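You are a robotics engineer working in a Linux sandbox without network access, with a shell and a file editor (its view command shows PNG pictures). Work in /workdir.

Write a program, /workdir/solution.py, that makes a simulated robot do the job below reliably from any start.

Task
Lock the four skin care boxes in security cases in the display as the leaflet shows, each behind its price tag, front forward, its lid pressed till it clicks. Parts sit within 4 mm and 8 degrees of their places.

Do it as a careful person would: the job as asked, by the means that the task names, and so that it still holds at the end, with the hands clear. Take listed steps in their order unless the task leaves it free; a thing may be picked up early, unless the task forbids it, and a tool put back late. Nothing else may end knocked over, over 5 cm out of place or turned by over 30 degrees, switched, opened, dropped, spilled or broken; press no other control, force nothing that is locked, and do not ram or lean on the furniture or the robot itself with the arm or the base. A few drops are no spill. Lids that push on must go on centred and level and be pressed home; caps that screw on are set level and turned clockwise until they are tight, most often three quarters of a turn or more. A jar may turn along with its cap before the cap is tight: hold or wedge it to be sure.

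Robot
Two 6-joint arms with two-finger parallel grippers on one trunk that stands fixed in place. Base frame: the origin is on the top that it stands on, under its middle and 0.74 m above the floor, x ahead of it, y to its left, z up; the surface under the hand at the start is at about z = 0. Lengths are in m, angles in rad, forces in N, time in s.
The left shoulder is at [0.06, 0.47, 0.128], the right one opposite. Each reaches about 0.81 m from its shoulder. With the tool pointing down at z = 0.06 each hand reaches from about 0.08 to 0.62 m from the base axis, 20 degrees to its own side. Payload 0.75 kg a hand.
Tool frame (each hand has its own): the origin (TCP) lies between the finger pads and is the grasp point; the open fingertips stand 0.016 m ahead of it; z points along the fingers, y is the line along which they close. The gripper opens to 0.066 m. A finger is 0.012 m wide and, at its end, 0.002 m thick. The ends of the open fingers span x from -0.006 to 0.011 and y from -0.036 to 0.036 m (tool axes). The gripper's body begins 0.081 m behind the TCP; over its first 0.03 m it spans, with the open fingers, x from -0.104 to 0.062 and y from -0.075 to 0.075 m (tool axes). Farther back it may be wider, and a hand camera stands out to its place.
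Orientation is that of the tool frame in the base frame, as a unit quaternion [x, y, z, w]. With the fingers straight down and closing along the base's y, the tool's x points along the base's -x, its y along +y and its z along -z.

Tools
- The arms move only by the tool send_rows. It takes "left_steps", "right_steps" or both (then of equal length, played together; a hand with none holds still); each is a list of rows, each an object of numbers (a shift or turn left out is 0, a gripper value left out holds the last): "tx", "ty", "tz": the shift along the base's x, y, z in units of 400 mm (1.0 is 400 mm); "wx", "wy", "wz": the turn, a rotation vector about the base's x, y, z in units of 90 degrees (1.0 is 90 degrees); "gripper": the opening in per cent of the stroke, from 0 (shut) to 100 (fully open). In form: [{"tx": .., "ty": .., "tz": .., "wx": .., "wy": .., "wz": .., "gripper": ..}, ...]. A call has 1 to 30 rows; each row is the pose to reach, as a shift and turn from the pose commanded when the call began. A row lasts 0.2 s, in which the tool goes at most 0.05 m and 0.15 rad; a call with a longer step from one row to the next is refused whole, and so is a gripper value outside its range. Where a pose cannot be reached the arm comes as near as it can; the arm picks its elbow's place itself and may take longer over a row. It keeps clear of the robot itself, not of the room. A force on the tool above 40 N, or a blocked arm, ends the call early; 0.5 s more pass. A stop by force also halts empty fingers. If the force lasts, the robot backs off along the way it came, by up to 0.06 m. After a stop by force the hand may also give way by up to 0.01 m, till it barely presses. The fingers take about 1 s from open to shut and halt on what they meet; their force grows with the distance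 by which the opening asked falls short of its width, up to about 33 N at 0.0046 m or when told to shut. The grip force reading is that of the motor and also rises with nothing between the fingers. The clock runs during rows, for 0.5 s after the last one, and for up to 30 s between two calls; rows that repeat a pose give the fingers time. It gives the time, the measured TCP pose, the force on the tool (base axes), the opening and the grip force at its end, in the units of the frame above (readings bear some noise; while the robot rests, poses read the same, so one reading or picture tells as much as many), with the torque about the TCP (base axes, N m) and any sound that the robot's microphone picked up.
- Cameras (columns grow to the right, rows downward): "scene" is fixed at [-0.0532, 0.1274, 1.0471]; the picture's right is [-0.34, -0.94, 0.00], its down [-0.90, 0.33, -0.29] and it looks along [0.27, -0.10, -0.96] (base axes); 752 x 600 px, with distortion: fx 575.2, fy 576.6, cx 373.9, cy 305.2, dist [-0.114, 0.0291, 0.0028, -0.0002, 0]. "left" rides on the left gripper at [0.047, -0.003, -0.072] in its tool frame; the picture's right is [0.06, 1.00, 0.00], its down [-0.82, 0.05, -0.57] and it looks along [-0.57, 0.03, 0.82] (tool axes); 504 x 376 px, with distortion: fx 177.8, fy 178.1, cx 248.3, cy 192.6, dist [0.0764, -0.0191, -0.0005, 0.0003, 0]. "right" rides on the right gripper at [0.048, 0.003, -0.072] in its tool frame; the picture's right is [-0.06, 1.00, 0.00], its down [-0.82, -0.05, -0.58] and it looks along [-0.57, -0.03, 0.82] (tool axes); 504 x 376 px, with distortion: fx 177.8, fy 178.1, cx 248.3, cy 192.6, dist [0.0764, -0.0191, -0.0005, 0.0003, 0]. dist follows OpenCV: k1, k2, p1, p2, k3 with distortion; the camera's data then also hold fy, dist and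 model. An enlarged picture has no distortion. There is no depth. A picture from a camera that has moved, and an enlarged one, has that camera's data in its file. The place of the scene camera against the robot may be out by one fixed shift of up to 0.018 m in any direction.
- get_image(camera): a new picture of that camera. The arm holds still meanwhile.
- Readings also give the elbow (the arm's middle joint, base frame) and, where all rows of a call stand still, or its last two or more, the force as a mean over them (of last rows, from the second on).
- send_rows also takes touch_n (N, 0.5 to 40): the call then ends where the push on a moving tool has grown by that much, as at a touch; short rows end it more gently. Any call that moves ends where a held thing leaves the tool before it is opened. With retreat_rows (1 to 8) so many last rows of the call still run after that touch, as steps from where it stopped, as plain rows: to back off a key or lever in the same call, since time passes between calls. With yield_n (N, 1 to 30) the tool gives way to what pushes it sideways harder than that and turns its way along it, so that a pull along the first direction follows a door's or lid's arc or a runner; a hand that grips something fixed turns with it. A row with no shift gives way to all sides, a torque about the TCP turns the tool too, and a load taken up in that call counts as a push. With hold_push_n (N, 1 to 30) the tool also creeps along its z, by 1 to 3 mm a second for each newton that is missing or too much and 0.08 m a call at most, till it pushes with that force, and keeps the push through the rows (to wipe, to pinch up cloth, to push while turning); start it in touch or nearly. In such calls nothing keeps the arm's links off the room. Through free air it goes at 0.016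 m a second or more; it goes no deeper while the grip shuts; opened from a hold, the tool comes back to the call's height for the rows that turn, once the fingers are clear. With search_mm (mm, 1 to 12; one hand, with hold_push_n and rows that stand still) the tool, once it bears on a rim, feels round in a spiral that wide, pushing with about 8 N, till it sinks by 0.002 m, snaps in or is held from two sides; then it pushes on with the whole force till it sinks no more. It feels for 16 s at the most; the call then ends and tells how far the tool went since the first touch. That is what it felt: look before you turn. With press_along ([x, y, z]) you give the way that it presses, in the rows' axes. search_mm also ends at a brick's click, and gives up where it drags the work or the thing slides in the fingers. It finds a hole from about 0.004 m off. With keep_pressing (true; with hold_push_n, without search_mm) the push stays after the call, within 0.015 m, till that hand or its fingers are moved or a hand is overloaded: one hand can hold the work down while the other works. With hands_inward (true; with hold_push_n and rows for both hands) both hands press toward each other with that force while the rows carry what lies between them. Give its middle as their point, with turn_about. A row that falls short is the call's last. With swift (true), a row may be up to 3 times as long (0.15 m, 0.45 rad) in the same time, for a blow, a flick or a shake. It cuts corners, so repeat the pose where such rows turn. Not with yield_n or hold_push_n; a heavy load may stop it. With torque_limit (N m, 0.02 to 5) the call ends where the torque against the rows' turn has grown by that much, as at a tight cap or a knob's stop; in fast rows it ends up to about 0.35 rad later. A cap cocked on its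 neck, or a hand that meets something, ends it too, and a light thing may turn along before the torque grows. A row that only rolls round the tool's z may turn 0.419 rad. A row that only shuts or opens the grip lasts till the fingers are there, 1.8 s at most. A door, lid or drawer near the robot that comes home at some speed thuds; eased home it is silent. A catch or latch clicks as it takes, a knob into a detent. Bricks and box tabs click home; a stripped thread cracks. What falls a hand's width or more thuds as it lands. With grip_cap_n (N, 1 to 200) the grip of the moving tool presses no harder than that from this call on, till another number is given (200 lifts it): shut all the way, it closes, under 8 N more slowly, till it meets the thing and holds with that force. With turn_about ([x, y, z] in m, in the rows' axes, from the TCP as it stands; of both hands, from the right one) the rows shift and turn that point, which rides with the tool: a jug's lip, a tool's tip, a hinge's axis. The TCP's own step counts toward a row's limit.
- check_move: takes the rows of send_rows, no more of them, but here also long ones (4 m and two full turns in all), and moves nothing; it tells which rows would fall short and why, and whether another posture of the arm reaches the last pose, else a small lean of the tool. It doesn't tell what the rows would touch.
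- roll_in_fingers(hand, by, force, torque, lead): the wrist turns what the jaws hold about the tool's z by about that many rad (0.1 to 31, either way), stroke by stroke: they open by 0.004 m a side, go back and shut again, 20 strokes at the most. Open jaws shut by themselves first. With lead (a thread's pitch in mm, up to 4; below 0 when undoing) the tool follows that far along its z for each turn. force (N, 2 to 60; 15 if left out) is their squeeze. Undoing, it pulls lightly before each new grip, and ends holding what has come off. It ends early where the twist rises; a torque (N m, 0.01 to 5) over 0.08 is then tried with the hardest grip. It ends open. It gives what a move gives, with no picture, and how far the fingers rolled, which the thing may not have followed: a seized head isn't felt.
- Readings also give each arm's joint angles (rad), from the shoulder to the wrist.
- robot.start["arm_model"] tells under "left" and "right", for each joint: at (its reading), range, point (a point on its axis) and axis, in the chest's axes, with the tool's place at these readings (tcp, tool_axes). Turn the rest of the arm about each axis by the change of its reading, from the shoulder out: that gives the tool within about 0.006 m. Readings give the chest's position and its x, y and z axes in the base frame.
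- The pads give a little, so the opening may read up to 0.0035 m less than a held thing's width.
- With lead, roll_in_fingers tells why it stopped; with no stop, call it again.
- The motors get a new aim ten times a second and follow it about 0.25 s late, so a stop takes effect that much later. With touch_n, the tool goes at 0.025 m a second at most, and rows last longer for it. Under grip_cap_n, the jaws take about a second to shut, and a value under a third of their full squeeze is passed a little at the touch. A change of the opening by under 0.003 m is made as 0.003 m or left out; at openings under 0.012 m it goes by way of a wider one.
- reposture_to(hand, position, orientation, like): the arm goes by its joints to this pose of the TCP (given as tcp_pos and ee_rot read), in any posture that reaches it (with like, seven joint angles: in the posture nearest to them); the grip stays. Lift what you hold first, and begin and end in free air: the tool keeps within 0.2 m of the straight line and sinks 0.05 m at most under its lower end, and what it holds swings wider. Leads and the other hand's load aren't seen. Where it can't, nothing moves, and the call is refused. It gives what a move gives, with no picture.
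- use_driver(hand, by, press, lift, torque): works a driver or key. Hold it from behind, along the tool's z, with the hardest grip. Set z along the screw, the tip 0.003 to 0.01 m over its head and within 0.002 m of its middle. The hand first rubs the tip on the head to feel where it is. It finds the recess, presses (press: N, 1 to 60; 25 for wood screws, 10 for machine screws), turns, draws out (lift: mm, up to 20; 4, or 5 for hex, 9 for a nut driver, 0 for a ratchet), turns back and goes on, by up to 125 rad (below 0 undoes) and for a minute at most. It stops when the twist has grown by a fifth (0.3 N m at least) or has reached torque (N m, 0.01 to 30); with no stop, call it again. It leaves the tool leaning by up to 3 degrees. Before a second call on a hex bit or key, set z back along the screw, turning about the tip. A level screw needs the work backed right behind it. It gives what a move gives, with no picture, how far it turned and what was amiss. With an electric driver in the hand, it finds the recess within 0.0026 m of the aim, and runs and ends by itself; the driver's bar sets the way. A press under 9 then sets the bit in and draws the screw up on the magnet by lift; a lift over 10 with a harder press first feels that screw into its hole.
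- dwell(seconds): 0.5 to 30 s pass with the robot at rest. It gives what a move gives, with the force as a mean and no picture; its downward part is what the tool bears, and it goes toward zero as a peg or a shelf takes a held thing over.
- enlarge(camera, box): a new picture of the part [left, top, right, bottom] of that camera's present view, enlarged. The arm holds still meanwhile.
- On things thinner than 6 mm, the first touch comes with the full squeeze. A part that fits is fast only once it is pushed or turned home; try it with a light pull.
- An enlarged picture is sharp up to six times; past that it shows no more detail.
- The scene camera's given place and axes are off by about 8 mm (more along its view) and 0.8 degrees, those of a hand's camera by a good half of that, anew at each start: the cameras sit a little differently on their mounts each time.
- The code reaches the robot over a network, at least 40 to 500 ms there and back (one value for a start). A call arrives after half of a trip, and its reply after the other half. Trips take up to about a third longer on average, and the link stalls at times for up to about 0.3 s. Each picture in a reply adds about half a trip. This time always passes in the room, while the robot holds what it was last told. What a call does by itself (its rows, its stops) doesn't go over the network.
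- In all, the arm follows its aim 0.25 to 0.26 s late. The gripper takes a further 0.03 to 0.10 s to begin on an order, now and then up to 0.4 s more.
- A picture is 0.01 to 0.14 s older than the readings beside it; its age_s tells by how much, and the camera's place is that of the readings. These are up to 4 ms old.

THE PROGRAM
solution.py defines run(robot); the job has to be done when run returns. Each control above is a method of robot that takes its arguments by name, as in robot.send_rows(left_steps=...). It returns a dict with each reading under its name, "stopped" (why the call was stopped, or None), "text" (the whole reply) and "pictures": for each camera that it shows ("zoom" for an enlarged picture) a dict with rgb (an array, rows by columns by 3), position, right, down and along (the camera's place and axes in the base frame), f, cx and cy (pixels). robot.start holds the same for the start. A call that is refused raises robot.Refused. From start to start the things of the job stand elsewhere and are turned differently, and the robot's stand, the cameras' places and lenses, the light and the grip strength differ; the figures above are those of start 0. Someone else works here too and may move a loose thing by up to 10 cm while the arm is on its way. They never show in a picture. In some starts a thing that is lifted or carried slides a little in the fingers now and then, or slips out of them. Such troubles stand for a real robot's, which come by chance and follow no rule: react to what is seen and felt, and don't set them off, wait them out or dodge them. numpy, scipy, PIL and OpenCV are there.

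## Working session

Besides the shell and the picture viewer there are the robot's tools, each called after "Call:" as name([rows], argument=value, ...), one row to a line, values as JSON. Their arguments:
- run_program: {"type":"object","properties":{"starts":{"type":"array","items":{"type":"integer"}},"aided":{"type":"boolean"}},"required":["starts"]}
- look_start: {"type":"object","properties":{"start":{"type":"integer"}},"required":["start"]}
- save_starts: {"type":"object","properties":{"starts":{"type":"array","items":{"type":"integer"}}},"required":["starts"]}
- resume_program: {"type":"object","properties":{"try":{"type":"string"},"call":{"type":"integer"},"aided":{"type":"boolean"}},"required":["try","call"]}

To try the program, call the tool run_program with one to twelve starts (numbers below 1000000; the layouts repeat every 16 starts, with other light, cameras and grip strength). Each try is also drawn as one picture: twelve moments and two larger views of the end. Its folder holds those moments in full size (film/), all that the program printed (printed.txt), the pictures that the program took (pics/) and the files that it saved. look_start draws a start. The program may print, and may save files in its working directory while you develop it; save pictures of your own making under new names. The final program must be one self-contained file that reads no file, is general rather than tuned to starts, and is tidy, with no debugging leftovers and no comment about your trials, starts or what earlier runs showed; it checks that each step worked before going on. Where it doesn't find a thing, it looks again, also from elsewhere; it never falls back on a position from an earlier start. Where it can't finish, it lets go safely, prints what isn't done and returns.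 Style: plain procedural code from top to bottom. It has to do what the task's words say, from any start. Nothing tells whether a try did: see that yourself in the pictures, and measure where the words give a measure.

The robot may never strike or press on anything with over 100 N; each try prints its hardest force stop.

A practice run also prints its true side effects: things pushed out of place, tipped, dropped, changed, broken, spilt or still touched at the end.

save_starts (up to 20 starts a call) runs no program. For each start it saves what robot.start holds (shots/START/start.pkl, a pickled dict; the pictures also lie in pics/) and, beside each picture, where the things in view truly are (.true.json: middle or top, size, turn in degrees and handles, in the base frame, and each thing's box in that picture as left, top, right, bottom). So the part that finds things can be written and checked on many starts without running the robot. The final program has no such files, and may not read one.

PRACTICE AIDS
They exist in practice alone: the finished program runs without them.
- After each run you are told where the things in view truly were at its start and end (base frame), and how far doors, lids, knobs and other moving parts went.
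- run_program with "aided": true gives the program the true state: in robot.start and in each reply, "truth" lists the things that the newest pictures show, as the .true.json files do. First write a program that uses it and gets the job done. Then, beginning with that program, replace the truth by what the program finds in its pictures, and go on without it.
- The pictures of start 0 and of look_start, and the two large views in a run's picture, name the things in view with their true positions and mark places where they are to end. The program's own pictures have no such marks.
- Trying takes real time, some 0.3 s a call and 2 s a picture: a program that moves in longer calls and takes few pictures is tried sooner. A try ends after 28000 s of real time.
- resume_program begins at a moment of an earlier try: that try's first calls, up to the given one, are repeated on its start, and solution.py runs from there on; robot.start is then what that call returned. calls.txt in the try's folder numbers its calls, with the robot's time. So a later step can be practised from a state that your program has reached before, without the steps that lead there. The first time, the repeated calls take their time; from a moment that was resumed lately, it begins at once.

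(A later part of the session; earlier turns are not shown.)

```bash
cd /workdir && cat src/40_eyes.py src/70_find.py
```

```text
# ---------------------------------------------------------------- where a hand truly is
# The readings are off by errors that the hand camera reveals.  A Kalman filter keeps them for each arm:
# joint offsets (6), sag (2), the foot's place (6), the tool's seat (6) and a rest that changes on the way (6).

ERROR_SIZE = np.r_[[2.5 * DEG] * 6, [DEG] * 2, [2 * MM] * 3, [0.3 * DEG] * 3, [2 * MM] * 3, [0.6 * DEG] * 3, [MM] * 3, [0.3 * DEG] * 3]


def sag(q, errors):
    return np.array([0, errors[6] * (np.sin(q[1]) + np.sin(q[1] + q[2]) - 1), errors[7] * (np.sin(q[1] + q[2]) - 1), 0, 0, 0])


def foot_error(hand, errors):
    return nudged(pose(SHOULDER[hand]), errors[8:14]) @ pose(-SHOULDER[hand])


def true_tool(hand, q, errors):
    """The tool's true pose at these readings of the joints."""
    T = tool_pose(hand, q + errors[:6] + sag(q, errors))
    return nudged(foot_error(hand, errors) @ T @ nudged(pose(), errors[14:20]), errors[20:])


def joints_for(job, hand, T):
    """The readings of the joints at which the tool truly has this pose."""
    errors = job[hand]["errors"]
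    T = inverse(foot_error(hand, errors)) @ nudged(T, -errors[20:]) @ inverse(nudged(pose(), errors[14:20]))
    q = joint_angles(hand, T) - errors[:6]
    return q - sag(q, errors)


def joints_now(job, hand):
    return joint_angles(hand, reading(job, hand))


def tool_now(job, hand):
    return true_tool(hand, joints_now(job, hand), job[hand]["errors"])


def error_gradient(hand, q, errors, mount):
    """The true pose of what is mounted on the tool, and how it moves with each error."""
    T = true_tool(hand, q, errors) @ mount
    return T, np.array([offset(true_tool(hand, q, errors + 1e-5 * e) @ mount, T) / 1e-5 for e in np.eye(len(errors))]).T


def doubt_at(job, hand, q):
    """How far the tool may be from where it is thought to be at these joint angles (one standard deviation)."""
    H = error_gradient(hand, q, job[hand]["errors"], pose())[1][:3]
    return np.sqrt(np.linalg.eigvalsh(H @ job[hand]["doubt"] @ H.T).max())


def camera_mount(picture, given):
    """How well a picture shows the open fingers, and where the hand camera sits by them."""
    fits = []
    for depth in (-8 * MM, 0, 8 * MM):
        fingers = dict(kind="fingers", pose=pose(given[:3, 2] * depth), cov=spread(8, 0.5))
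        for shift, _ in best_shifts(picture, [visible_edges(picture, given, fingers)], 30, 2, 1):
            fingers["pose"] = shifted(fingers["pose"], given[:3, :2] @ shift * 0.07 / picture["f"])
            fits += fit([picture], steady(given), [fingers])[1]
    best = max(fits, key=lambda fingers: fingers["support"], default=dict(support=0, pose=pose()))
    return best["support"], inverse(best["pose"]) @ given if best["support"] > 0.4 else given


def mask_fingers(job, hand, picture):
    covered = np.zeros_like(picture["free"])
    for side in (-1, 1):
        outline = finger_outline(side, job["reply"][hand + "_width"])
        rest = outline[[3, 0, 0]] + np.array([(1.5, 200, 0), (-10, 200, -25), (-10, 3, -25)]) * MM * [1, side, 1]
        cv2.fillPoly(covered, [np.rint(project(picture, job[hand]["mount"], np.r_[outline, rest])[0]).astype(np.int32)], 1)
    covered[:16] = 1
    picture["free"] &= 1 - cv2.dilate(covered, np.ones((7, 7), np.uint8))
    return picture


def picture_of(job, camera):
    return prepare(job["robot"].get_image(camera=camera)["pictures"][camera])


def among(thing, things):
    return any(thing is other for other in things)


def without(job, thing):
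    """The job as it would stand without this thing."""
    return dict(job, things=[other for other in job["things"] if other is not thing])


def on_table(job):
    """The things whose place is known and that no hand holds."""
    return [thing for thing in job["things"] if not thing.get("lost") and not thing.get("held")]


def present_grip(picture, arm):
    """The grip that fits the picture best: the last one, or one to which the load can have slid between the pads."""
    eye = steady(arm["mount"])
    load = dict(arm["load"], held=False, pose=inverse(arm["grip"]), cov=spread(2, 3))
    last = fit([picture], eye, [load], (5, 3, 2))[1][0]
    if last["support"] > 0.8:
        return arm["grip"]
    guesses = []
    for turn, drop, sideways in itertools.product(np.arange(-30, 31, 5) * DEG, np.arange(-4, 25, 4) * MM, np.arange(-12, 13, 3) * MM):
        T = pose(PAD + (sideways, 0, drop), rot_y(turn)) @ pose(-PAD) @ load["pose"]
        edges = visible_edges(picture, eye["pose"], dict(load, pose=T))
        guesses += [(score - 0.3 * abs(turn), T) for _, score in best_shifts(picture, [edges], 3, 3, 1)]
    best, most = arm["grip"], last["support"] + 0.1
    for _, T in sorted(guesses, key=lambda guess: -guess[0])[:6]:
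        new = fit([picture], eye, [dict(load, pose=T, cov=spread(np.array([5, 1, 5]), np.array([2, 6, 1])))])[1][0]
        merit = new["support"] * min(1, new["seen"] / max(last["seen"], 1)) ** 0.5 - 0.4 * norm(offset(new["pose"], load["pose"])[3:])
        if merit > most:
            best, most = inverse(new["pose"]), merit
    return best


def anchored(job, thing):
    """A part has little play in its slot, so each picture reckons it from its place anew."""
    kind = thing["kind"]
    if thing.get("slot") is None:
        return thing
    return dict(thing, prior=turned_like(goal_pose(job, kind, thing["slot"]), thing["pose"], kind),
                cov=resting(1.3, 1.5) if kind in BOXES else resting(0.8, 1))


def learn_errors(arm, hand, q, camera):
    """Correct an arm's errors by the measured pose of its camera."""
    before = arm["errors"]
    for _ in range(3):
        eye, H = error_gradient(hand, q, arm["errors"], arm["mount"])
        S = H @ arm["doubt"] @ H.T
        gain = arm["doubt"] @ H.T @ np.linalg.inv(S)
        arm["errors"] = before + gain @ (offset(camera["pose"], eye) + H @ (arm["errors"] - before))
    arm["doubt"] = arm["doubt"] - gain @ (S - camera["cov"]) @ gain.T


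def look(job, hand, focus=(), picture=None):
    """Measure the hand, its load and the things in its view.  False if the picture doesn't match what is expected."""
    picture = mask_fingers(job, hand, picture or picture_of(job, hand))
    arm, q = job[hand], joints_now(job, hand)
    kept = np.r_[np.ones(20), np.full(6, np.exp(-norm(q - arm["looked_at"]) / 0.3))]
    arm["errors"] = arm["errors"] * kept
    arm["doubt"] = arm["doubt"] * np.outer(kept, kept) + np.diag(ERROR_SIZE ** 2 * np.r_[np.full(20, 0.0004), 1.15 - kept[20:] ** 2])
    arm["looked_at"] = q
    eye, H = error_gradient(hand, q, arm["errors"], arm["mount"])
    camera = dict(pose=eye, cov=H @ arm["doubt"] @ H.T)
    blur = 2.5 * picture["f"] * np.sqrt(np.trace(camera["cov"][3:, 3:]) / 3 + np.trace(camera["cov"][:3, :3]) / 3 / 0.17 ** 2)
    load = [arm["load"]] if arm["load"] else []
    for thing in load:
        arm["grip"] = present_grip(picture, arm)
        thing["pose"] = eye @ inverse(arm["grip"] @ arm["mount"])
        thing["cov"] = lever(thing["pose"][:3, 3] - tool_now(job, hand)[:3, 3])
        thing["cov"] = thing["cov"] @ spread(2, 3) @ thing["cov"].T
    known = on_table(job) + load
    amount = {id(thing): visible_edges(picture, eye, thing, known)["weight"].sum() for thing in known}
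    near = [t for t in on_table(job) if amount[id(t)] > 3 and t["kind"] != "leaflet" and (among(t, focus) or not t.get("missed"))]
    chosen = load + sorted(near, key=lambda t: -amount[id(t)] - 1000 * among(t, focus))[:7]
    others = [thing for thing in known if not among(thing, chosen)]
    start = [anchored(job, thing) for thing in chosen]
    refined, fitted = align(picture, camera, start, others, blur if blur > 7 else 0)
    if match(fitted) < 0.8:
        wider = align(picture, camera, start, others, max(1.5 * blur, 16))
        if match(wider[1]) > match(fitted) + 0.03:
            refined, fitted = wider
    arm.update(picture=picture, eye=refined)
    for thing in known:
        thing.update(seen=0, support=0)
    for thing, new in zip(chosen, fitted):
        thing.update(seen=new["seen"], support=new["support"])
    for thing, new in zip(load, fitted):
        if confirmed(thing):
            arm["grip"] = inverse(new["pose"]) @ refined["pose"] @ inverse(arm["mount"])
            thing["pose"] = new["pose"] if match(fitted) >= 0.5 else tool_now(job, hand) @ inverse(arm["grip"])
    if match(fitted) < 0.5:
        return False
    learn_errors(arm, hand, q, refined)
    for thing, new in list(zip(chosen, fitted))[len(load):]:
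        if thing["kind"] == "display":
            if confirmed(thing) and thing.get("missed"):
                thing.update(pose=new["pose"], cov=resting(0.8, 0.2), missed=False)
        elif confirmed(thing):
            if thing.get("slot") is None or thing["seen"] > 12 and thing["support"] > 0.75:
                thing.update(pose=new["pose"], cov=new["cov"] + resting(0.4, 0.4))
            if not among(thing, focus):
                read(picture, refined["pose"], thing, known)
            thing["missed"] = False
        elif thing["seen"] > 18 and thing["support"] < 0.2 and thing.get("slot") is None:
            thing["missed"] = True
    return True


def confirmed(thing):
    """Whether the last picture showed a thing where it is thought to be."""
    return thing["seen"] > 6 and thing["support"] > 0.55


# ---------------------------------------------------------------- the scene camera

STAND = dict(kind="stand", pose=pose(), cov=spread(0.3, 0.03))


def enlarged(job, picture, point):
    """An enlarged picture of the scene camera that shows some 0.3 m round a point."""
    at, depth = project(picture, job["scene"]["pose"], point)
    ray = (at - picture["centre"]) / picture["f"]
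    uv = picture["centre"] + picture["f"] * ray * (1 + np.dot(picture["barrel"], [ray @ ray, (ray @ ray) ** 2]))
    whole = np.array(picture["free"].shape[::-1])
    half = whole / np.clip(2500 * depth / picture["f"], 1.5, 6) / 2
    uv = np.clip(uv, half, whole - half)
    return prepare(job["robot"].enlarge(camera="scene", box=[int(v) for v in np.r_[uv - half, uv + half]])["pictures"]["zoom"])


def calibrated(picture):
    """The scene camera, fitted to what stands fixed on the table from starts at several distances and rolls."""
    starts = [picture["given"] @ pose(UP * depth * MM, rot_z(roll * DEG)) for depth in (-30, -15, 0, 15, 30) for roll in (-0.8, 0.8)]
    return max((align(picture, dict(pose=T, cov=spread(12, 0.8)), [STAND], [], 45) for T in starts), key=lambda fitted: match(fitted[1]))


def first_survey(job):
    """Calibrate the scene camera and find the things in its picture."""
    picture = picture_of(job, "scene")
    given = dict(pose=picture["given"], cov=spread(12, 0.8))
    camera, plates = calibrated(picture)
    camera = camera if match(plates) > 0.4 else given
    things = search(picture, camera, [kind for kind in COUNT for _ in range(COUNT[kind])], [], 0.38)
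    pictures = [picture]
    for reaches in ((5, 3, 2, 2), (8, 5, 3, 2, 2)):
        start = [dict(thing, cov=resting(10, 5)) for thing in things]
        camera, (_, *things) = fit(pictures, dict(given, pose=camera["pose"], prior=given["pose"]), [STAND] + start, reaches)
        job["scene"] = camera
        if len(pictures) == 1:
            points = [t["pose"][:3, 3] for t in things if t["kind"] in BOXES or (t["kind"] != "display" and t["merit"] < 0.7)]
            points += [p for t in things if t["kind"] == "display" for p in place(t["pose"], [(-0.09, 0, 0), (0.09, 0, 0)])]
            pictures += [enlarged(job, picture, point) for point in points]
    things = [t for t in things if t["support"] > (0.3 if t["kind"] == "leaflet" else 0.5)]
    job["things"] = [dict(t, cov=t["cov"] + resting(0.4, 0.4 * (t["kind"] != "display"))) for t in things]
    job["bare"] = without_parts(picture, camera["pose"], job["things"])
    for thing, zoom in itertools.product(job["things"], pictures[1:]):
        read(zoom, camera["pose"], thing, job["things"])


# ---------------------------------------------------------------- looking again

HEADINGS = np.arange(8) * np.pi / 4


def visit(job, point, headings, back, height, focus=()):
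    """Take the hand that gets there best to where its camera looks at a point from one of these headings."""
    views = [(hand, pose(point * [1, 1, 0] + rot_z(a) @ (back, 0, height), rot_z(a) @ rot_x(np.pi))) for hand in HANDS for a in headings]
    views = [(hand, T) for hand, T in views if room(joints_for(job, hand, T)) > 0.06
             and clearance([T], hand_blocks(STROKE), obstacles(job)) > 0.02 and let_near(job, hand, T, 10 * MM)]
    if not views:
        return None
    hand, T = max(views, key=lambda view: min(room(joints_for(job, *view)), 0.5) - 0.1 * job[view[0]]["parked"])
    park(job, other_hand(hand))
    travel(job, hand, T, STROKE, height)
    for thing in filter(confirmed, focus) if look(job, hand, focus) else ():
        read(job[hand]["picture"], job[hand]["eye"]["pose"], thing, on_table(job))
    return hand


def go_round(job, thing):
    """Look at a thing from its sides till its print or its knob tells which way round it is."""
    T, kind = thing["pose"], thing["kind"]
    axes = [2] if "lid" in kind else [1, 0] if SIZE[kind][0] == SIZE[kind][1] else [1]
    sides = [bearing(sign * T[:3, i]) for i in axes for sign in (-1, 1)]
    for (turn, height), side in itertools.product(((0, 0.15), (0.6, 0.15), (-0.6, 0.15), (0, 0.2)), sides):
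        if unread(thing) and not thing.get("missed"):
            visit(job, thing["pose"][:3, 3], [side + turn], 0.1, height, [thing])
    if thing.get("missed") or unread(thing) and thing.get("failures", 0) < 2:
        raise Trouble("it is not seen which way round the %s is" % kind)


def absent(job):
    """The kinds of the things whose place isn't known, one entry a thing."""
    there = [thing["kind"] for thing in job["things"] if not thing.get("lost")]
    return [kind for kind in COUNT if kind != "leaflet" for _ in range(COUNT[kind] - there.count(kind))]


def uncovered(job):
    """The parts that lie loose or uppermost in their slot."""
    return [thing for thing in parts_among(on_table(job)) if thing.get("slot") is None or in_slot(job, thing["slot"])[-1] is thing]


def lose(job, thing):
    """A thing is not where it was thought to be.  What was under it in its slot has to be looked at again."""
    slot = thing.get("slot")
    thing.update(lost=True, missed=False, slot=None, tumbled=thing.get("tumbled") or slot is not None)
    for other in in_slot(job, slot)[-1:]:
        other["missed"] = True


def take_in(job, thing, found):
    """Enter where a thing was found.  One that has fallen truly into its place may stay there."""
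    lose(job, thing)
    before, kind, T = dict(thing), thing["kind"], found["pose"]
    tumbled = not upright(T) or "case" not in kind and (before["tumbled"] or "lid" in kind)
    thing.update(pose=T, cov=found["cov"] + resting(1, 1), lost=False, read=False, views=[], tumbled=tumbled)
    for slot in seats_for(job, kind) if "pose" in before and "display" not in absent(job) else ():
        goal = goal_pose(job, kind, slot)
        d = offset(turned_like(T, goal, kind), goal)
        if "case" in kind:
            seated = norm(d[:2]) < 2.5 * MM and abs(d[2]) < 4 * MM and norm(d[3:]) < 3 * DEG
        elif kind in BOXES:
            seated = kind in parts_of(slot) and before.get("read") and norm(offset(before["pose"], goal)[3:]) < 25 * DEG
        else:
            seated = before.get("clicked")
        if seated and norm(d[:2]) < 4 * MM and abs(d[2]) < 7 * MM and norm(d[3:]) < 7 * DEG:
            thing.update(pose=goal, slot=slot, read=True, tumbled=False)
            in_slot(job, slot)[-2:][0]["missed"] = False


def check_in_scene(job, picture, thing):
    """See whether the scene camera shows a thing where it is thought to be; where that isn't plain, enlarge."""
    others, outline = on_table(without(job, thing)), silhouettes(picture, job["scene"]["pose"], [thing], 0)
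    _, (new,) = fit([picture], job["scene"], [dict(thing, cov=resting(1, 1.5))], (2, 2), others)
    if (new["support"] < 0.8 or thing.get("missed")) and (outline & robot_cover(job, picture)).sum() < 0.3 * outline.sum():
        zoom = enlarged(job, picture, thing["pose"][:3, 3])
        _, (new,) = fit([zoom], job["scene"], [dict(thing, cov=thing["cov"] + resting(3, 4))], (10, 7, 4, 3, 2), others)
        if new["seen"] > 20:
            thing["missed"] = new["support"] < (0.45 if over_display(job, thing["pose"][:3, 3]) else 0.65)
        if new["seen"] > 20 and not thing["missed"] and thing.get("slot") is None:
            thing.update(pose=new["pose"], cov=new["cov"] + resting(1.5, 1))


def examine(job, thing, fits):
    """Have a hand camera look at the likeliest fit from the far side, and rate all the fits anew."""
    before, point = dict(thing), fits[0]["pose"][:3, 3]
    away, height = bearing(point - job["scene"]["pose"][:3, 3]), max(0.16, point[2] + 0.11)
    try:
        thing.update(pose=fits[0]["pose"], lost=False, missed=True, slot=None)
        hand = visit(job, point, away + HEADINGS[:5] - np.pi / 2, 0.08, height) or visit(job, point, HEADINGS, 0.02, height + 0.04)
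        if hand:
            fits = [cross_checked(without(job, thing), job[hand]["picture"], job[hand]["eye"], guess) for guess in fits]
            park(job, hand)
    finally:
        thing.update(pose=before["pose"], lost=before.get("lost"), missed=before.get("missed"), slot=before.get("slot"))
    return sorted(fits, key=lambda found: -found["merit"])


def find_again(job, picture, thing):
    """Search the scene camera's picture for a thing, and make sure of it from a second side."""
    fits = fits_in_scene(without(job, thing), picture, thing["kind"], 0.8 if thing.get("failures", 0) < 3 else 2)
    fits = examine(job, thing, fits) if fits else []
    if fits and fits[0]["merit"] > 0.55:
        take_in(job, thing, fits[0])
        read(fits[0]["zoom"], job["scene"]["pose"], thing, on_table(job))


def survey(job):
    """Check the things in the scene camera's picture, and search it for those that are no longer where they were."""
    for hand in HANDS:
        park(job, hand)
    picture = picture_of(job, "scene")
    for thing in uncovered(job):
        check_in_scene(job, picture, thing)
    for thing in sorted(job["things"], key=lambda thing: not thing.get("lost")):
        if thing.get("missed") and not thing.get("lost"):
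            check_in_scene(job, picture, thing)
        if thing.get("missed") and not thing.get("clicked") or thing.get("lost"):
            find_again(job, picture, thing)


def check_by_hand(job):
    """Have a hand camera look at the things that are in doubt.  True if they are all there."""
    doubted = [thing for thing in on_table(job) if thing.get("missed")]
    for thing in doubted:
        hand = visit(job, thing["pose"][:3, 3], HEADINGS, 0.02, 0.19, [thing])
        thing["missed"] = False
        if not (hand and confirmed(thing)) if thing.get("slot") is None else hand and thing["seen"] > 15 and thing["support"] < 0.35:
            lose(job, thing)
    return not any(thing.get("lost") for thing in doubted)


def hunt(job):
    """Search with the hand cameras for what the scene camera doesn't show, first where it was last.  Each find is looked at again."""
    places = [thing["pose"][:3, 3] for thing in job["things"] if thing.get("lost")]
    places += [np.array([x, y * side, 0]) for side in (1, -1) for x, y in ((0.32, 0.1), (0.42, 0.28), (0.26, 0.34), (0.25, 0.5), (0.14, 0.15))]
    for headings, point in itertools.product((HEADINGS[::2], HEADINGS[1::2]), places):
        hand = visit(job, point, headings, 0.02, 0.19) if absent(job) else None
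        fallen = any(thing.get("lost") and thing.get("tumbled") for thing in job["things"])
        for found in search(job[hand]["picture"], job[hand]["eye"], absent(job), on_table(job), 0.65, fallen) if hand else ():
            if found["seen"] > 17:
                lost = [thing for thing in job["things"] if thing.get("lost") and thing["kind"] == found["kind"]]
                thing = lost[0] if lost else dict(kind=found["kind"])
                job["things"] += [] if lost else [thing]
                take_in(job, thing, found)
                thing["missed"] = True
        check_by_hand(job)
```

```bash
cd /workdir && cat src/27_fallen.py src/10_models.py
```

```text
# ---------------------------------------------------------------- finding a thing that fell or was moved

def silhouettes(picture, camera, things, margin):
    """The pixels that these things cover, with a margin."""
    covered = np.zeros_like(picture["free"])
    for thing in things:
        corners = np.array(list(itertools.product((-0.5, 0.5), repeat=3))) * (SIZE[thing["kind"]] + 2 * margin)
        uv = project(picture, camera, place(thing["pose"], corners))[0]
        cv2.fillConvexPoly(covered, cv2.convexHull(np.rint(uv).astype(np.int32)), 1)
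    return covered


def parts_among(things):
    return [thing for thing in things if thing["kind"] not in ("display", "leaflet")]


def without_parts(picture, camera, things):
    """The picture's colours with the parts painted out."""
    covered = silhouettes(picture, camera, parts_among(things), 7 * MM)
    return cv2.inpaint(np.clip(picture["rgb"], 0, 255).astype(np.uint8), covered, 5, cv2.INPAINT_TELEA).astype(np.float32)


def covered_by(picture, camera, chain):
    """The pixels that a chain of balls covers; each row of it is a middle and a radius."""
    covered, balls = np.zeros_like(picture["free"]), np.linspace(chain[:-1], chain[1:], 16).reshape(-1, 4)
    for uv, depth, radius in zip(*project(picture, camera, balls[:, :3]), balls[:, 3]):
        if depth > 0.05:
            cv2.circle(covered, np.rint(uv).astype(int).tolist(), int(radius * picture["f"] / depth), 1, -1)
    return covered


def arm_chain(hand, q):
    elbow, wrist, T, _ = links(hand, q)
    upper = (rot_z(q[0]) @ rot_y(q[1]))[:, 2]
    middles = [SHOULDER[hand] + length * upper for length in (0, 0.09, 0.25)] + [elbow, wrist, place(T, (-0.02, 0, -0.1)), T[:3, 3]]
    return np.c_[middles, (0.055, 0.035, 0.04, 0.07, 0.06, 0.1, 0.06)]


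def robot_cover(job, picture):
    """The pixels of a scene picture that the arms, the post or its head may cover."""
    chains = [np.array([(0, 0, 0.03, 0.04), (-0.02, 0, 0.11, 0.026), (-0.15, 0, 0.55, 0.026), (-0.13, 0, 0.62, 0.03), (-0.12, 0, 0.68, 0.07)])]
    chains += [arm_chain(hand, joints_now(job, hand)) for hand in HANDS]
    return np.max([covered_by(picture, job["scene"]["pose"], chain) for chain in chains], axis=0)


def unexplained(job, picture):
    """The pixels of a scene picture that differ from the bare table and that neither a known thing nor the robot covers."""
    now, bare = [cv2.GaussianBlur(rgb, (0, 0), 1) + 15 for rgb in (picture["rgb"], job["bare"])]
    ratio = np.log(now / bare)
    ratio -= np.median(ratio, axis=(0, 1))
    light = ratio.mean(axis=-1)
    changed = ((light < -0.45) | (light > 0.25) | (norm(ratio - light[..., None]) > 0.08)).astype(np.uint8)
    covered = silhouettes(picture, job["scene"]["pose"], parts_among(on_table(job)), 3 * MM) | robot_cover(job, picture)
    return cv2.morphologyEx(changed & picture["free"] & (1 - covered), cv2.MORPH_OPEN, np.ones((2, 2), np.uint8))


def changed_patches(picture, camera, changed, size):
    """The largest patches of changed pixels over the table that a thing of this size could make, each as its pixels."""
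    uv = np.argwhere(changed)[:, ::-1].astype(float)
    spots = np.array([sighted(picture, camera, at, 0.03) for at in uv]).reshape(-1, 3)
    inside = np.all((spots[:, :2] > TABLE[0, 0, :2]) & (spots[:, :2] < TABLE[-1, -1, :2]), axis=1)
    uv, patches = uv[inside], []
    while len(uv) > 25 and len(patches) < 4:
        trials = uv[::len(uv) // 200 + 1]
        radius = 0.6 * size * picture["f"] / norm(spots[inside].mean(axis=0) - camera[:3, 3])
        middle = trials[np.argmax([(norm(uv - at) < radius).sum() for at in trials])]
        near = norm(uv - uv[norm(uv - middle) < 1.3 * radius].mean(axis=0)) < 1.3 * radius
        patches += [uv[near]] * bool(near.sum() > 25)
        uv = uv[~near] if near.sum() > 25 else uv[:0]
    return patches


def attitudes(kind):
    """Turns, some 15 degrees apart, that cover the ways in which a thing can lie."""
    period, turns = 90 if SIZE[kind][0] == SIZE[kind][1] else 180, []
    for lean in range(0, 91 if kind in BOXES else 181, 15):
        count = max(1, round(period * np.sin(lean * DEG) / 15))
        for roll, turn in itertools.product(np.arange(count) * period / count, range(0, 360 if lean % 180 else period, 15)):
            turns.append(rot_z(turn * DEG) @ rot_x(lean * DEG) @ rot_z(roll * DEG))
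    return turns


def flat(T):
    return np.abs(T[2, :3]).max() > 0.998


def half_height(kind, R):
    """How far a thing reaches below its middle."""
    return np.abs(R[2, :3]) @ SIZE[kind] / 2


def over_display(job, point):
    return np.all(np.abs(place(inverse(display_of(job)["pose"]), point)[:2]) < SIZE["display"][:2] / 2 + 3 * MM)


def poses_near(job, zoom, kind, spot, turns):
    """Fits of a thing near a spot in an enlarged picture: flat on the table or on the display, or aslant at any height."""
    eye, known = job["scene"]["pose"], on_table(job)
    uv, depth = project(zoom, eye, spot)
    radius, guesses, fits = 0.42 * SIZE[kind].max() * zoom["f"] / depth, [], []
    for R in turns:
        thing = dict(kind=kind, tumbled=True, pose=pose(sighted(zoom, eye, uv, half_height(kind, R) + 0.012), R))
        shifts = best_shifts(zoom, [visible_edges(zoom, eye, thing)], radius, max(1, round(radius / 10)), 1)
        guesses += [(score, uv + shift, R) for shift, score in shifts]
    for _, at, R in sorted(guesses, key=lambda guess: -guess[0])[:8 + len(turns) // 40]:
        for level in (0, SIZE["display"][2]) if flat(R) else (0.02,):
            thing = dict(kind=kind, tumbled=True, aslant=not flat(R), cov=resting(20, 15) if flat(R) else spread(15, 12),
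                         pose=pose(sighted(zoom, eye, at, half_height(kind, R) + level), R))
            if thing["aslant"]:
                thing["pose"] = fit([zoom], steady(eye), [thing], (10, 8, 5, 3))[1][0]["pose"]
                fits += fit([zoom], steady(eye), [thing], (9, 6, 4, 3, 2, 2))[1]
            elif (level > 0) == over_display(job, thing["pose"][:3, 3]):
                thing = fit([zoom], steady(eye), [thing], (9, 6, 4, 3, 2, 2), known)[1][0]
                fits += [] if any(overlap(thing, other) for other in known) else [thing]
    return fits


def rated(zoom, eye, thing, covers):
    """A fit with its merit: by its edges, by its colour and by the share of the changed pixels that it covers."""
    colour = min(1, 0.55 + filled(zoom, eye, thing, []) * 0.9) * (filled(zoom, eye, thing, []) > 0.1)
    merit = thing["support"] * min(1, thing["seen"] / 20) * colour * min(1, 0.2 + covers)
    return dict(thing, merit=merit - 0.06 * thing["aslant"], zoom=zoom)


def seen_twice(job, found):
    """Whether a fit only shows again a like thing whose place is known."""
    return any(np.array_equal(SIZE[other["kind"]], SIZE[found["kind"]]) and norm(other["pose"][:3, 3] - found["pose"][:3, 3]) < 0.025
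               for other in on_table(job) if not other.get("missed"))


def fits_in_scene(job, picture, kind, enough):
    """The poses in which the scene camera may show a missing thing, the likeliest first.  The search ends at a merit that is enough."""
    eye, known, fits = job["scene"]["pose"], on_table(job), []
    for slot in seats_for(job, kind):
        thing = dict(kind=kind, aslant=False, pose=goal_pose(job, kind, slot), cov=resting(2, 3))
        zoom = enlarged(job, picture, thing["pose"][:3, 3])
        fits.append(rated(zoom, eye, fit([zoom], steady(eye), [thing], (9, 6, 4, 3, 2), known)[1][0], 1))
    patches = changed_patches(picture, eye, unexplained(job, picture), SIZE[kind].max())
    patches += [np.argwhere(silhouettes(picture, eye, [other], 0))[:, ::-1] for other in known if other.get("missed")]
    patches = [(patch.astype(int), sighted(picture, eye, patch.mean(axis=0), 0.03)) for patch in patches if len(patch)]
    zooms = [enlarged(job, picture, spot) for _, spot in patches]
    for aslant, ((patch, spot), zoom) in itertools.product((False, True), zip(patches, zooms)):
        if not aslant or max([thing["merit"] for thing in fits] + [0]) < enough:
            for thing in poses_near(job, zoom, kind, spot, [R for R in attitudes(kind) if flat(R) != aslant]):
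                fits.append(rated(zoom, eye, thing, silhouettes(picture, eye, [thing], 3 * MM)[patch[:, 1], patch[:, 0]].mean()))
    distinct = []
    for thing in sorted(fits, key=lambda thing: -thing["merit"] - 0.15 * (not thing["aslant"])):
        repeated = seen_twice(job, thing) or any(within(thing["pose"], other["pose"], kind, 6 * MM, 8 * DEG) for other in distinct)
        if thing["merit"] > 0.3 and not repeated:
            distinct.append(thing)
    return sorted(distinct[:6], key=lambda thing: -thing["merit"])


def turned_like(T, like, kind):
    """Among the poses that give a thing the same outline, the one that is turned most like another."""
    return min((T @ S for S in symmetries(kind, kind in BOXES)), key=lambda T: norm(offset(T, like)[3:]))


def within(T, other, kind, shift, turn):
    d = offset(turned_like(T, other, kind), other)
    return norm(d[:3]) < shift and norm(d[3:]) < turn


def cross_checked(job, picture, camera, guess):
    """A fit in the scene camera's picture, refined and rated anew in a hand camera's, which tells its distance."""
    ray, kind = unit(guess["pose"][:3, 3] - job["scene"]["pose"][:3, 3]), guess["kind"]
    loose = spread(1.5, 5)
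    loose[:3, :3] += np.outer(ray, ray) * (10 * MM) ** 2
    starts = [] if guess["aslant"] else [dict(guess, cov=resting(2, 3))]
    starts += [dict(guess, pose=shifted(guess["pose"], ray * depth), cov=loose, aslant=True) for depth in np.arange(-96, 37, 12) * MM]
    fits = [fit([picture], camera, [start], (8, 5, 3, 2, 2), on_table(job))[1][0] for start in starts
            if start["pose"][2, 3] > half_height(kind, start["pose"]) - 8 * MM]
    most = max([thing["seen"] for thing in fits] + [20])
    for thing in fits:
        thing["support"] *= min(1, thing["seen"] / (0.5 * most))
        thing["merit"] = (guess["merit"] + thing["support"] - 0.12 * thing["aslant"]) / 2 * (not seen_twice(job, thing))
    return max(fits, key=lambda thing: thing["merit"], default=dict(guess, merit=0))


# ---------------------------------------------------------------- shapes of the things
# A thing's frame lies in the middle of its bounding box, z up, its front towards -y.

SIZE = {name: np.array(size) * MM for name, size in {
    "tall case": (42, 42, 86), "wide case": (64, 48, 50),
    "tall lid": (48, 48, 34), "wide lid": (70, 54, 34),
    "serum": (34, 34, 98), "night cream": (56, 40, 62),
    "day cream": (56, 40, 62), "sun fluid": (34, 34, 98),
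    "display": (305, 80.2, 26), "leaflet": (420.5, 300.7, 3)}.items()}
BOXES = ("serum", "night cream", "day cream", "sun fluid")
CASE_FLOOR, CASE_WALL, CASE_BAND, LID_KNOB, POCKET_FLOOR, BOX_FOOT = np.array([3, 1.3, 7, 3, 8, 4]) * MM
# The display's pockets from the robot's left to its right: place along the display, size, box.
POCKETS = ((-117.4 * MM, "tall", "serum"), (-44.15 * MM, "wide", "night cream"),
           (44.15 * MM, "wide", "day cream"), (117.4 * MM, "tall", "sun fluid"))
# A finger's outline as its hand's camera sees it, in tool axes, with y counted from its pad.
FINGER = np.array([(-25.2, 6.5, -50.1), (-2.2, 0.4, 16.9), (8.5, 0.1, 15.1), (19.2, 22.5, -36.7)]) * MM

# The middle of the pads in tool axes.
PAD = np.array([3, 0, 8]) * MM

# Weights on red, green and blue under which a material stands out from what lies round it.
LIGHT = np.array([0.33, 0.34, 0.33])
CLEAR = np.array([-0.9, 0.0, 1.5])
GREY = np.array([-1.0, 0.0, 1.25])
RIM = np.array([-0.35, 0.2, 1.0])
GREEN = np.array([-0.3, 1.0, -0.7])
TINT = {"serum": np.array([-0.1, -0.9, 0.8]), "night cream": np.array([0.5, -0.9, -0.1]),
        "day cream": np.array([-1.0, 0.3, 0.4]), "sun fluid": np.array([0.8, -0.3, -0.8])}


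def edge(a, b, inward, normal, other, outline, crease=(0, 0, 0), width=0.0):
    """An edge of the face with this normal; other is the normal of the face beyond it.

    outline and crease weigh the colours where that other face is turned away and where it is seen.
    With a width, it is a thin line and not a step.
    """
    return np.r_[a, b, inward, normal, other, outline, crease, width]


def block_edges(middle, size, colour):
    edges = []
    for i, j in itertools.permutations(range(3), 2):
        ei, ej, ek = np.eye(3)[[i, j, 3 - i - j]]
        for si, sj in itertools.product((-1, 1), repeat=2):
            m = middle + (si * ei + sj * ej) * size / 2
            edges.append(edge(m - ek * size / 2, m + ek * size / 2, -sj * ej, si * ei, sj * ej, colour, LIGHT))
    return edges


def outline_edges(corners, colour, normal=UP, width=0.0):
    middle = np.mean(corners, axis=0)
    return [edge(a, b, unit(middle - (a + b) / 2), normal, -normal, colour, width=width)
            for a, b in zip(corners, np.roll(corners, 1, axis=0))]


def prism_edges(corners, height, colour):
    """The upper and the lower edge of each side of a prism; its corners run anticlockwise."""
    edges = []
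    for a, b in zip(corners, np.roll(corners, -1, axis=0)):
        out = unit(np.cross(b - a, UP))
        edges += [edge(a + UP * height, b + UP * height, -out, UP, out, colour), edge(a, b, UP, out, -UP, colour)]
    return edges


def rectangle(x, y, z, half_x, half_y):
    return np.array([[x + i * half_x, y + j * half_y, z] for i, j in ((-1, -1), (1, -1), (1, 1), (-1, 1))])


def circle(x, y, z, radius, n):
    a = np.arange(n) * 2 * np.pi / n
    radius = radius / np.cos(np.pi / n)
    return np.c_[x + radius * np.cos(a), y + radius * np.sin(a), np.full(n, z)]


def finger_outline(side, opening):
    return (FINGER + [0, opening / 2, 0]) * [1, side, 1]


def shape_from(edges, blocks):
    """A shape: samples every few millimetres along its edges, and its opaque blocks (middle, size)."""
    edges = np.array(edges)
    count = np.maximum(1, (norm(edges[:, 3:6] - edges[:, :3]) - 2 * MM) // (4 * MM)).astype(int)
    number = np.repeat(np.arange(len(edges)), count)
    e = edges[number]
    share = np.concatenate([(np.arange(n) + 1.0) / (n + 1) for n in count])[:, None]
    return dict(point=e[:, :3] + share * (e[:, 3:6] - e[:, :3]), along=unit(e[:, 3:6] - e[:, :3]),
                inward=e[:, 6:9], normal=e[:, 9:12], other=e[:, 12:15], outline=e[:, 15:18],
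                crease=e[:, 18:21], width=e[:, 21], number=number, blocks=blocks)


def build_shape(kind):
    size = SIZE[kind]
    top = size[2] / 2
    if kind in BOXES:
        blocks = [(np.zeros(3), size)]
        edges = block_edges(*blocks[0], TINT[kind])
    elif kind.endswith("lid"):
        blocks = [(-UP * LID_KNOB / 2, size - UP * LID_KNOB)]
        edges = block_edges(*blocks[0], -LIGHT) + outline_edges(circle(0, 0, top, 11 * MM, 20), LIGHT)
    elif kind.endswith("case"):
        blocks = [(UP * (CASE_FLOOR / 2 - top), np.r_[size[:2], CASE_FLOOR])]
        edges = block_edges(*blocks[0], CLEAR)
        edges += outline_edges(rectangle(0, 0, top, *(size[:2] / 2 - 0.2 * MM)), RIM, width=1.3 * MM)
    elif kind == "leaflet":
        blocks = [(np.zeros(3), size)]
        edges = outline_edges(rectangle(0, 0, top, *size[:2] / 2), LIGHT)
    else:
        rail = np.array([size[0], 3.75 * MM, 27.3 * MM])
        blocks = [(np.zeros(3), size), (np.array([0, -size[1] - rail[1], rail[2] - size[2]]) / 2, rail)]
        edges = block_edges(*blocks[0], -LIGHT) + [e for e in block_edges(*blocks[1], GREEN) if e[5] > 0]
        for x, form, _ in POCKETS:
            edges += outline_edges(rectangle(x, 0, top, *(SIZE[form + " case"][:2] / 2 + 4.25 * MM)), -LIGHT)
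        tab = np.array([14, 49.6, 2]) * MM
        for side in (-1, 1):
            edges += block_edges(np.array([side * (size[0] + tab[0]), 0, tab[2] - size[2]]) / 2, tab, -LIGHT)
    return shape_from(edges, blocks)


def side_on_case(kind):
    """A case that is seen from the side shows only its floor and the band round its mouth."""
    size, blocks = SIZE[kind], SHAPE[kind]["blocks"]
    edges = block_edges(*blocks[0], GREY)
    for i, side in itertools.product((0, 1), (-1, 1)):
        across = np.eye(3)[i]
        band = np.r_[size[:2], CASE_BAND] * (1 - across) + across * CASE_WALL
        middle = UP * (size[2] - CASE_BAND) / 2 + side * across * (size - CASE_WALL) / 2
        edges += [e for e in block_edges(middle, band, GREY) if e[1 - i] != e[4 - i]]
    return shape_from(edges, blocks)


def stand_shape():
    """What stands fixed on the table, in the base frame: the arms' plates with what they bear, and the foot of the post."""
    half = np.array([(102.3, 42.4, 0), (42.4, 102.3, 0), (-42.4, 102.3, 0), (-90, 54.5, 0), (-177, 54.5, 0), (-197, 34.5, 0)]) * MM
    edges, blocks = prism_edges(circle(0, 0, 0, 49.3 * MM, 16), 0, np.array([-0.8, -0.3, 0.3]))[1::2], []
    for foot in [SHOULDER[hand] * [1, 1, 0] for hand in HANDS]:
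        edges += prism_edges(np.r_[half, half[::-1] * [1, -1, 1]] + foot, 9 * MM, -LIGHT)
        blocks += [(foot + (0, 0, 0.04), np.array([0.125, 0.125, 0.08])), (foot + (-0.129, 0, 0.028), np.array([0.122, 0.082, 0.056]))]
    return shape_from(edges, blocks)


def upright(T):
    return T[2, 2] > 0.9


def side_on(thing, eye):
    """Whether a thing is a fallen case that is seen from the side."""
    T = thing["pose"]
    return bool(thing.get("tumbled") and "case" in thing["kind"] and unit(eye - T[:3, 3]) @ T[:3, 2] < 0.75)


SHAPE = {kind: build_shape(kind) for kind in SIZE}
SHAPE.update({kind + " side on": side_on_case(kind) for kind in ("tall case", "wide case")})
SHAPE["fingers"] = shape_from([e for side in (-1, 1) for e in outline_edges(finger_outline(side, STROKE), -LIGHT, -UP)[1:]], [])
SHAPE["stand"] = stand_shape()
```

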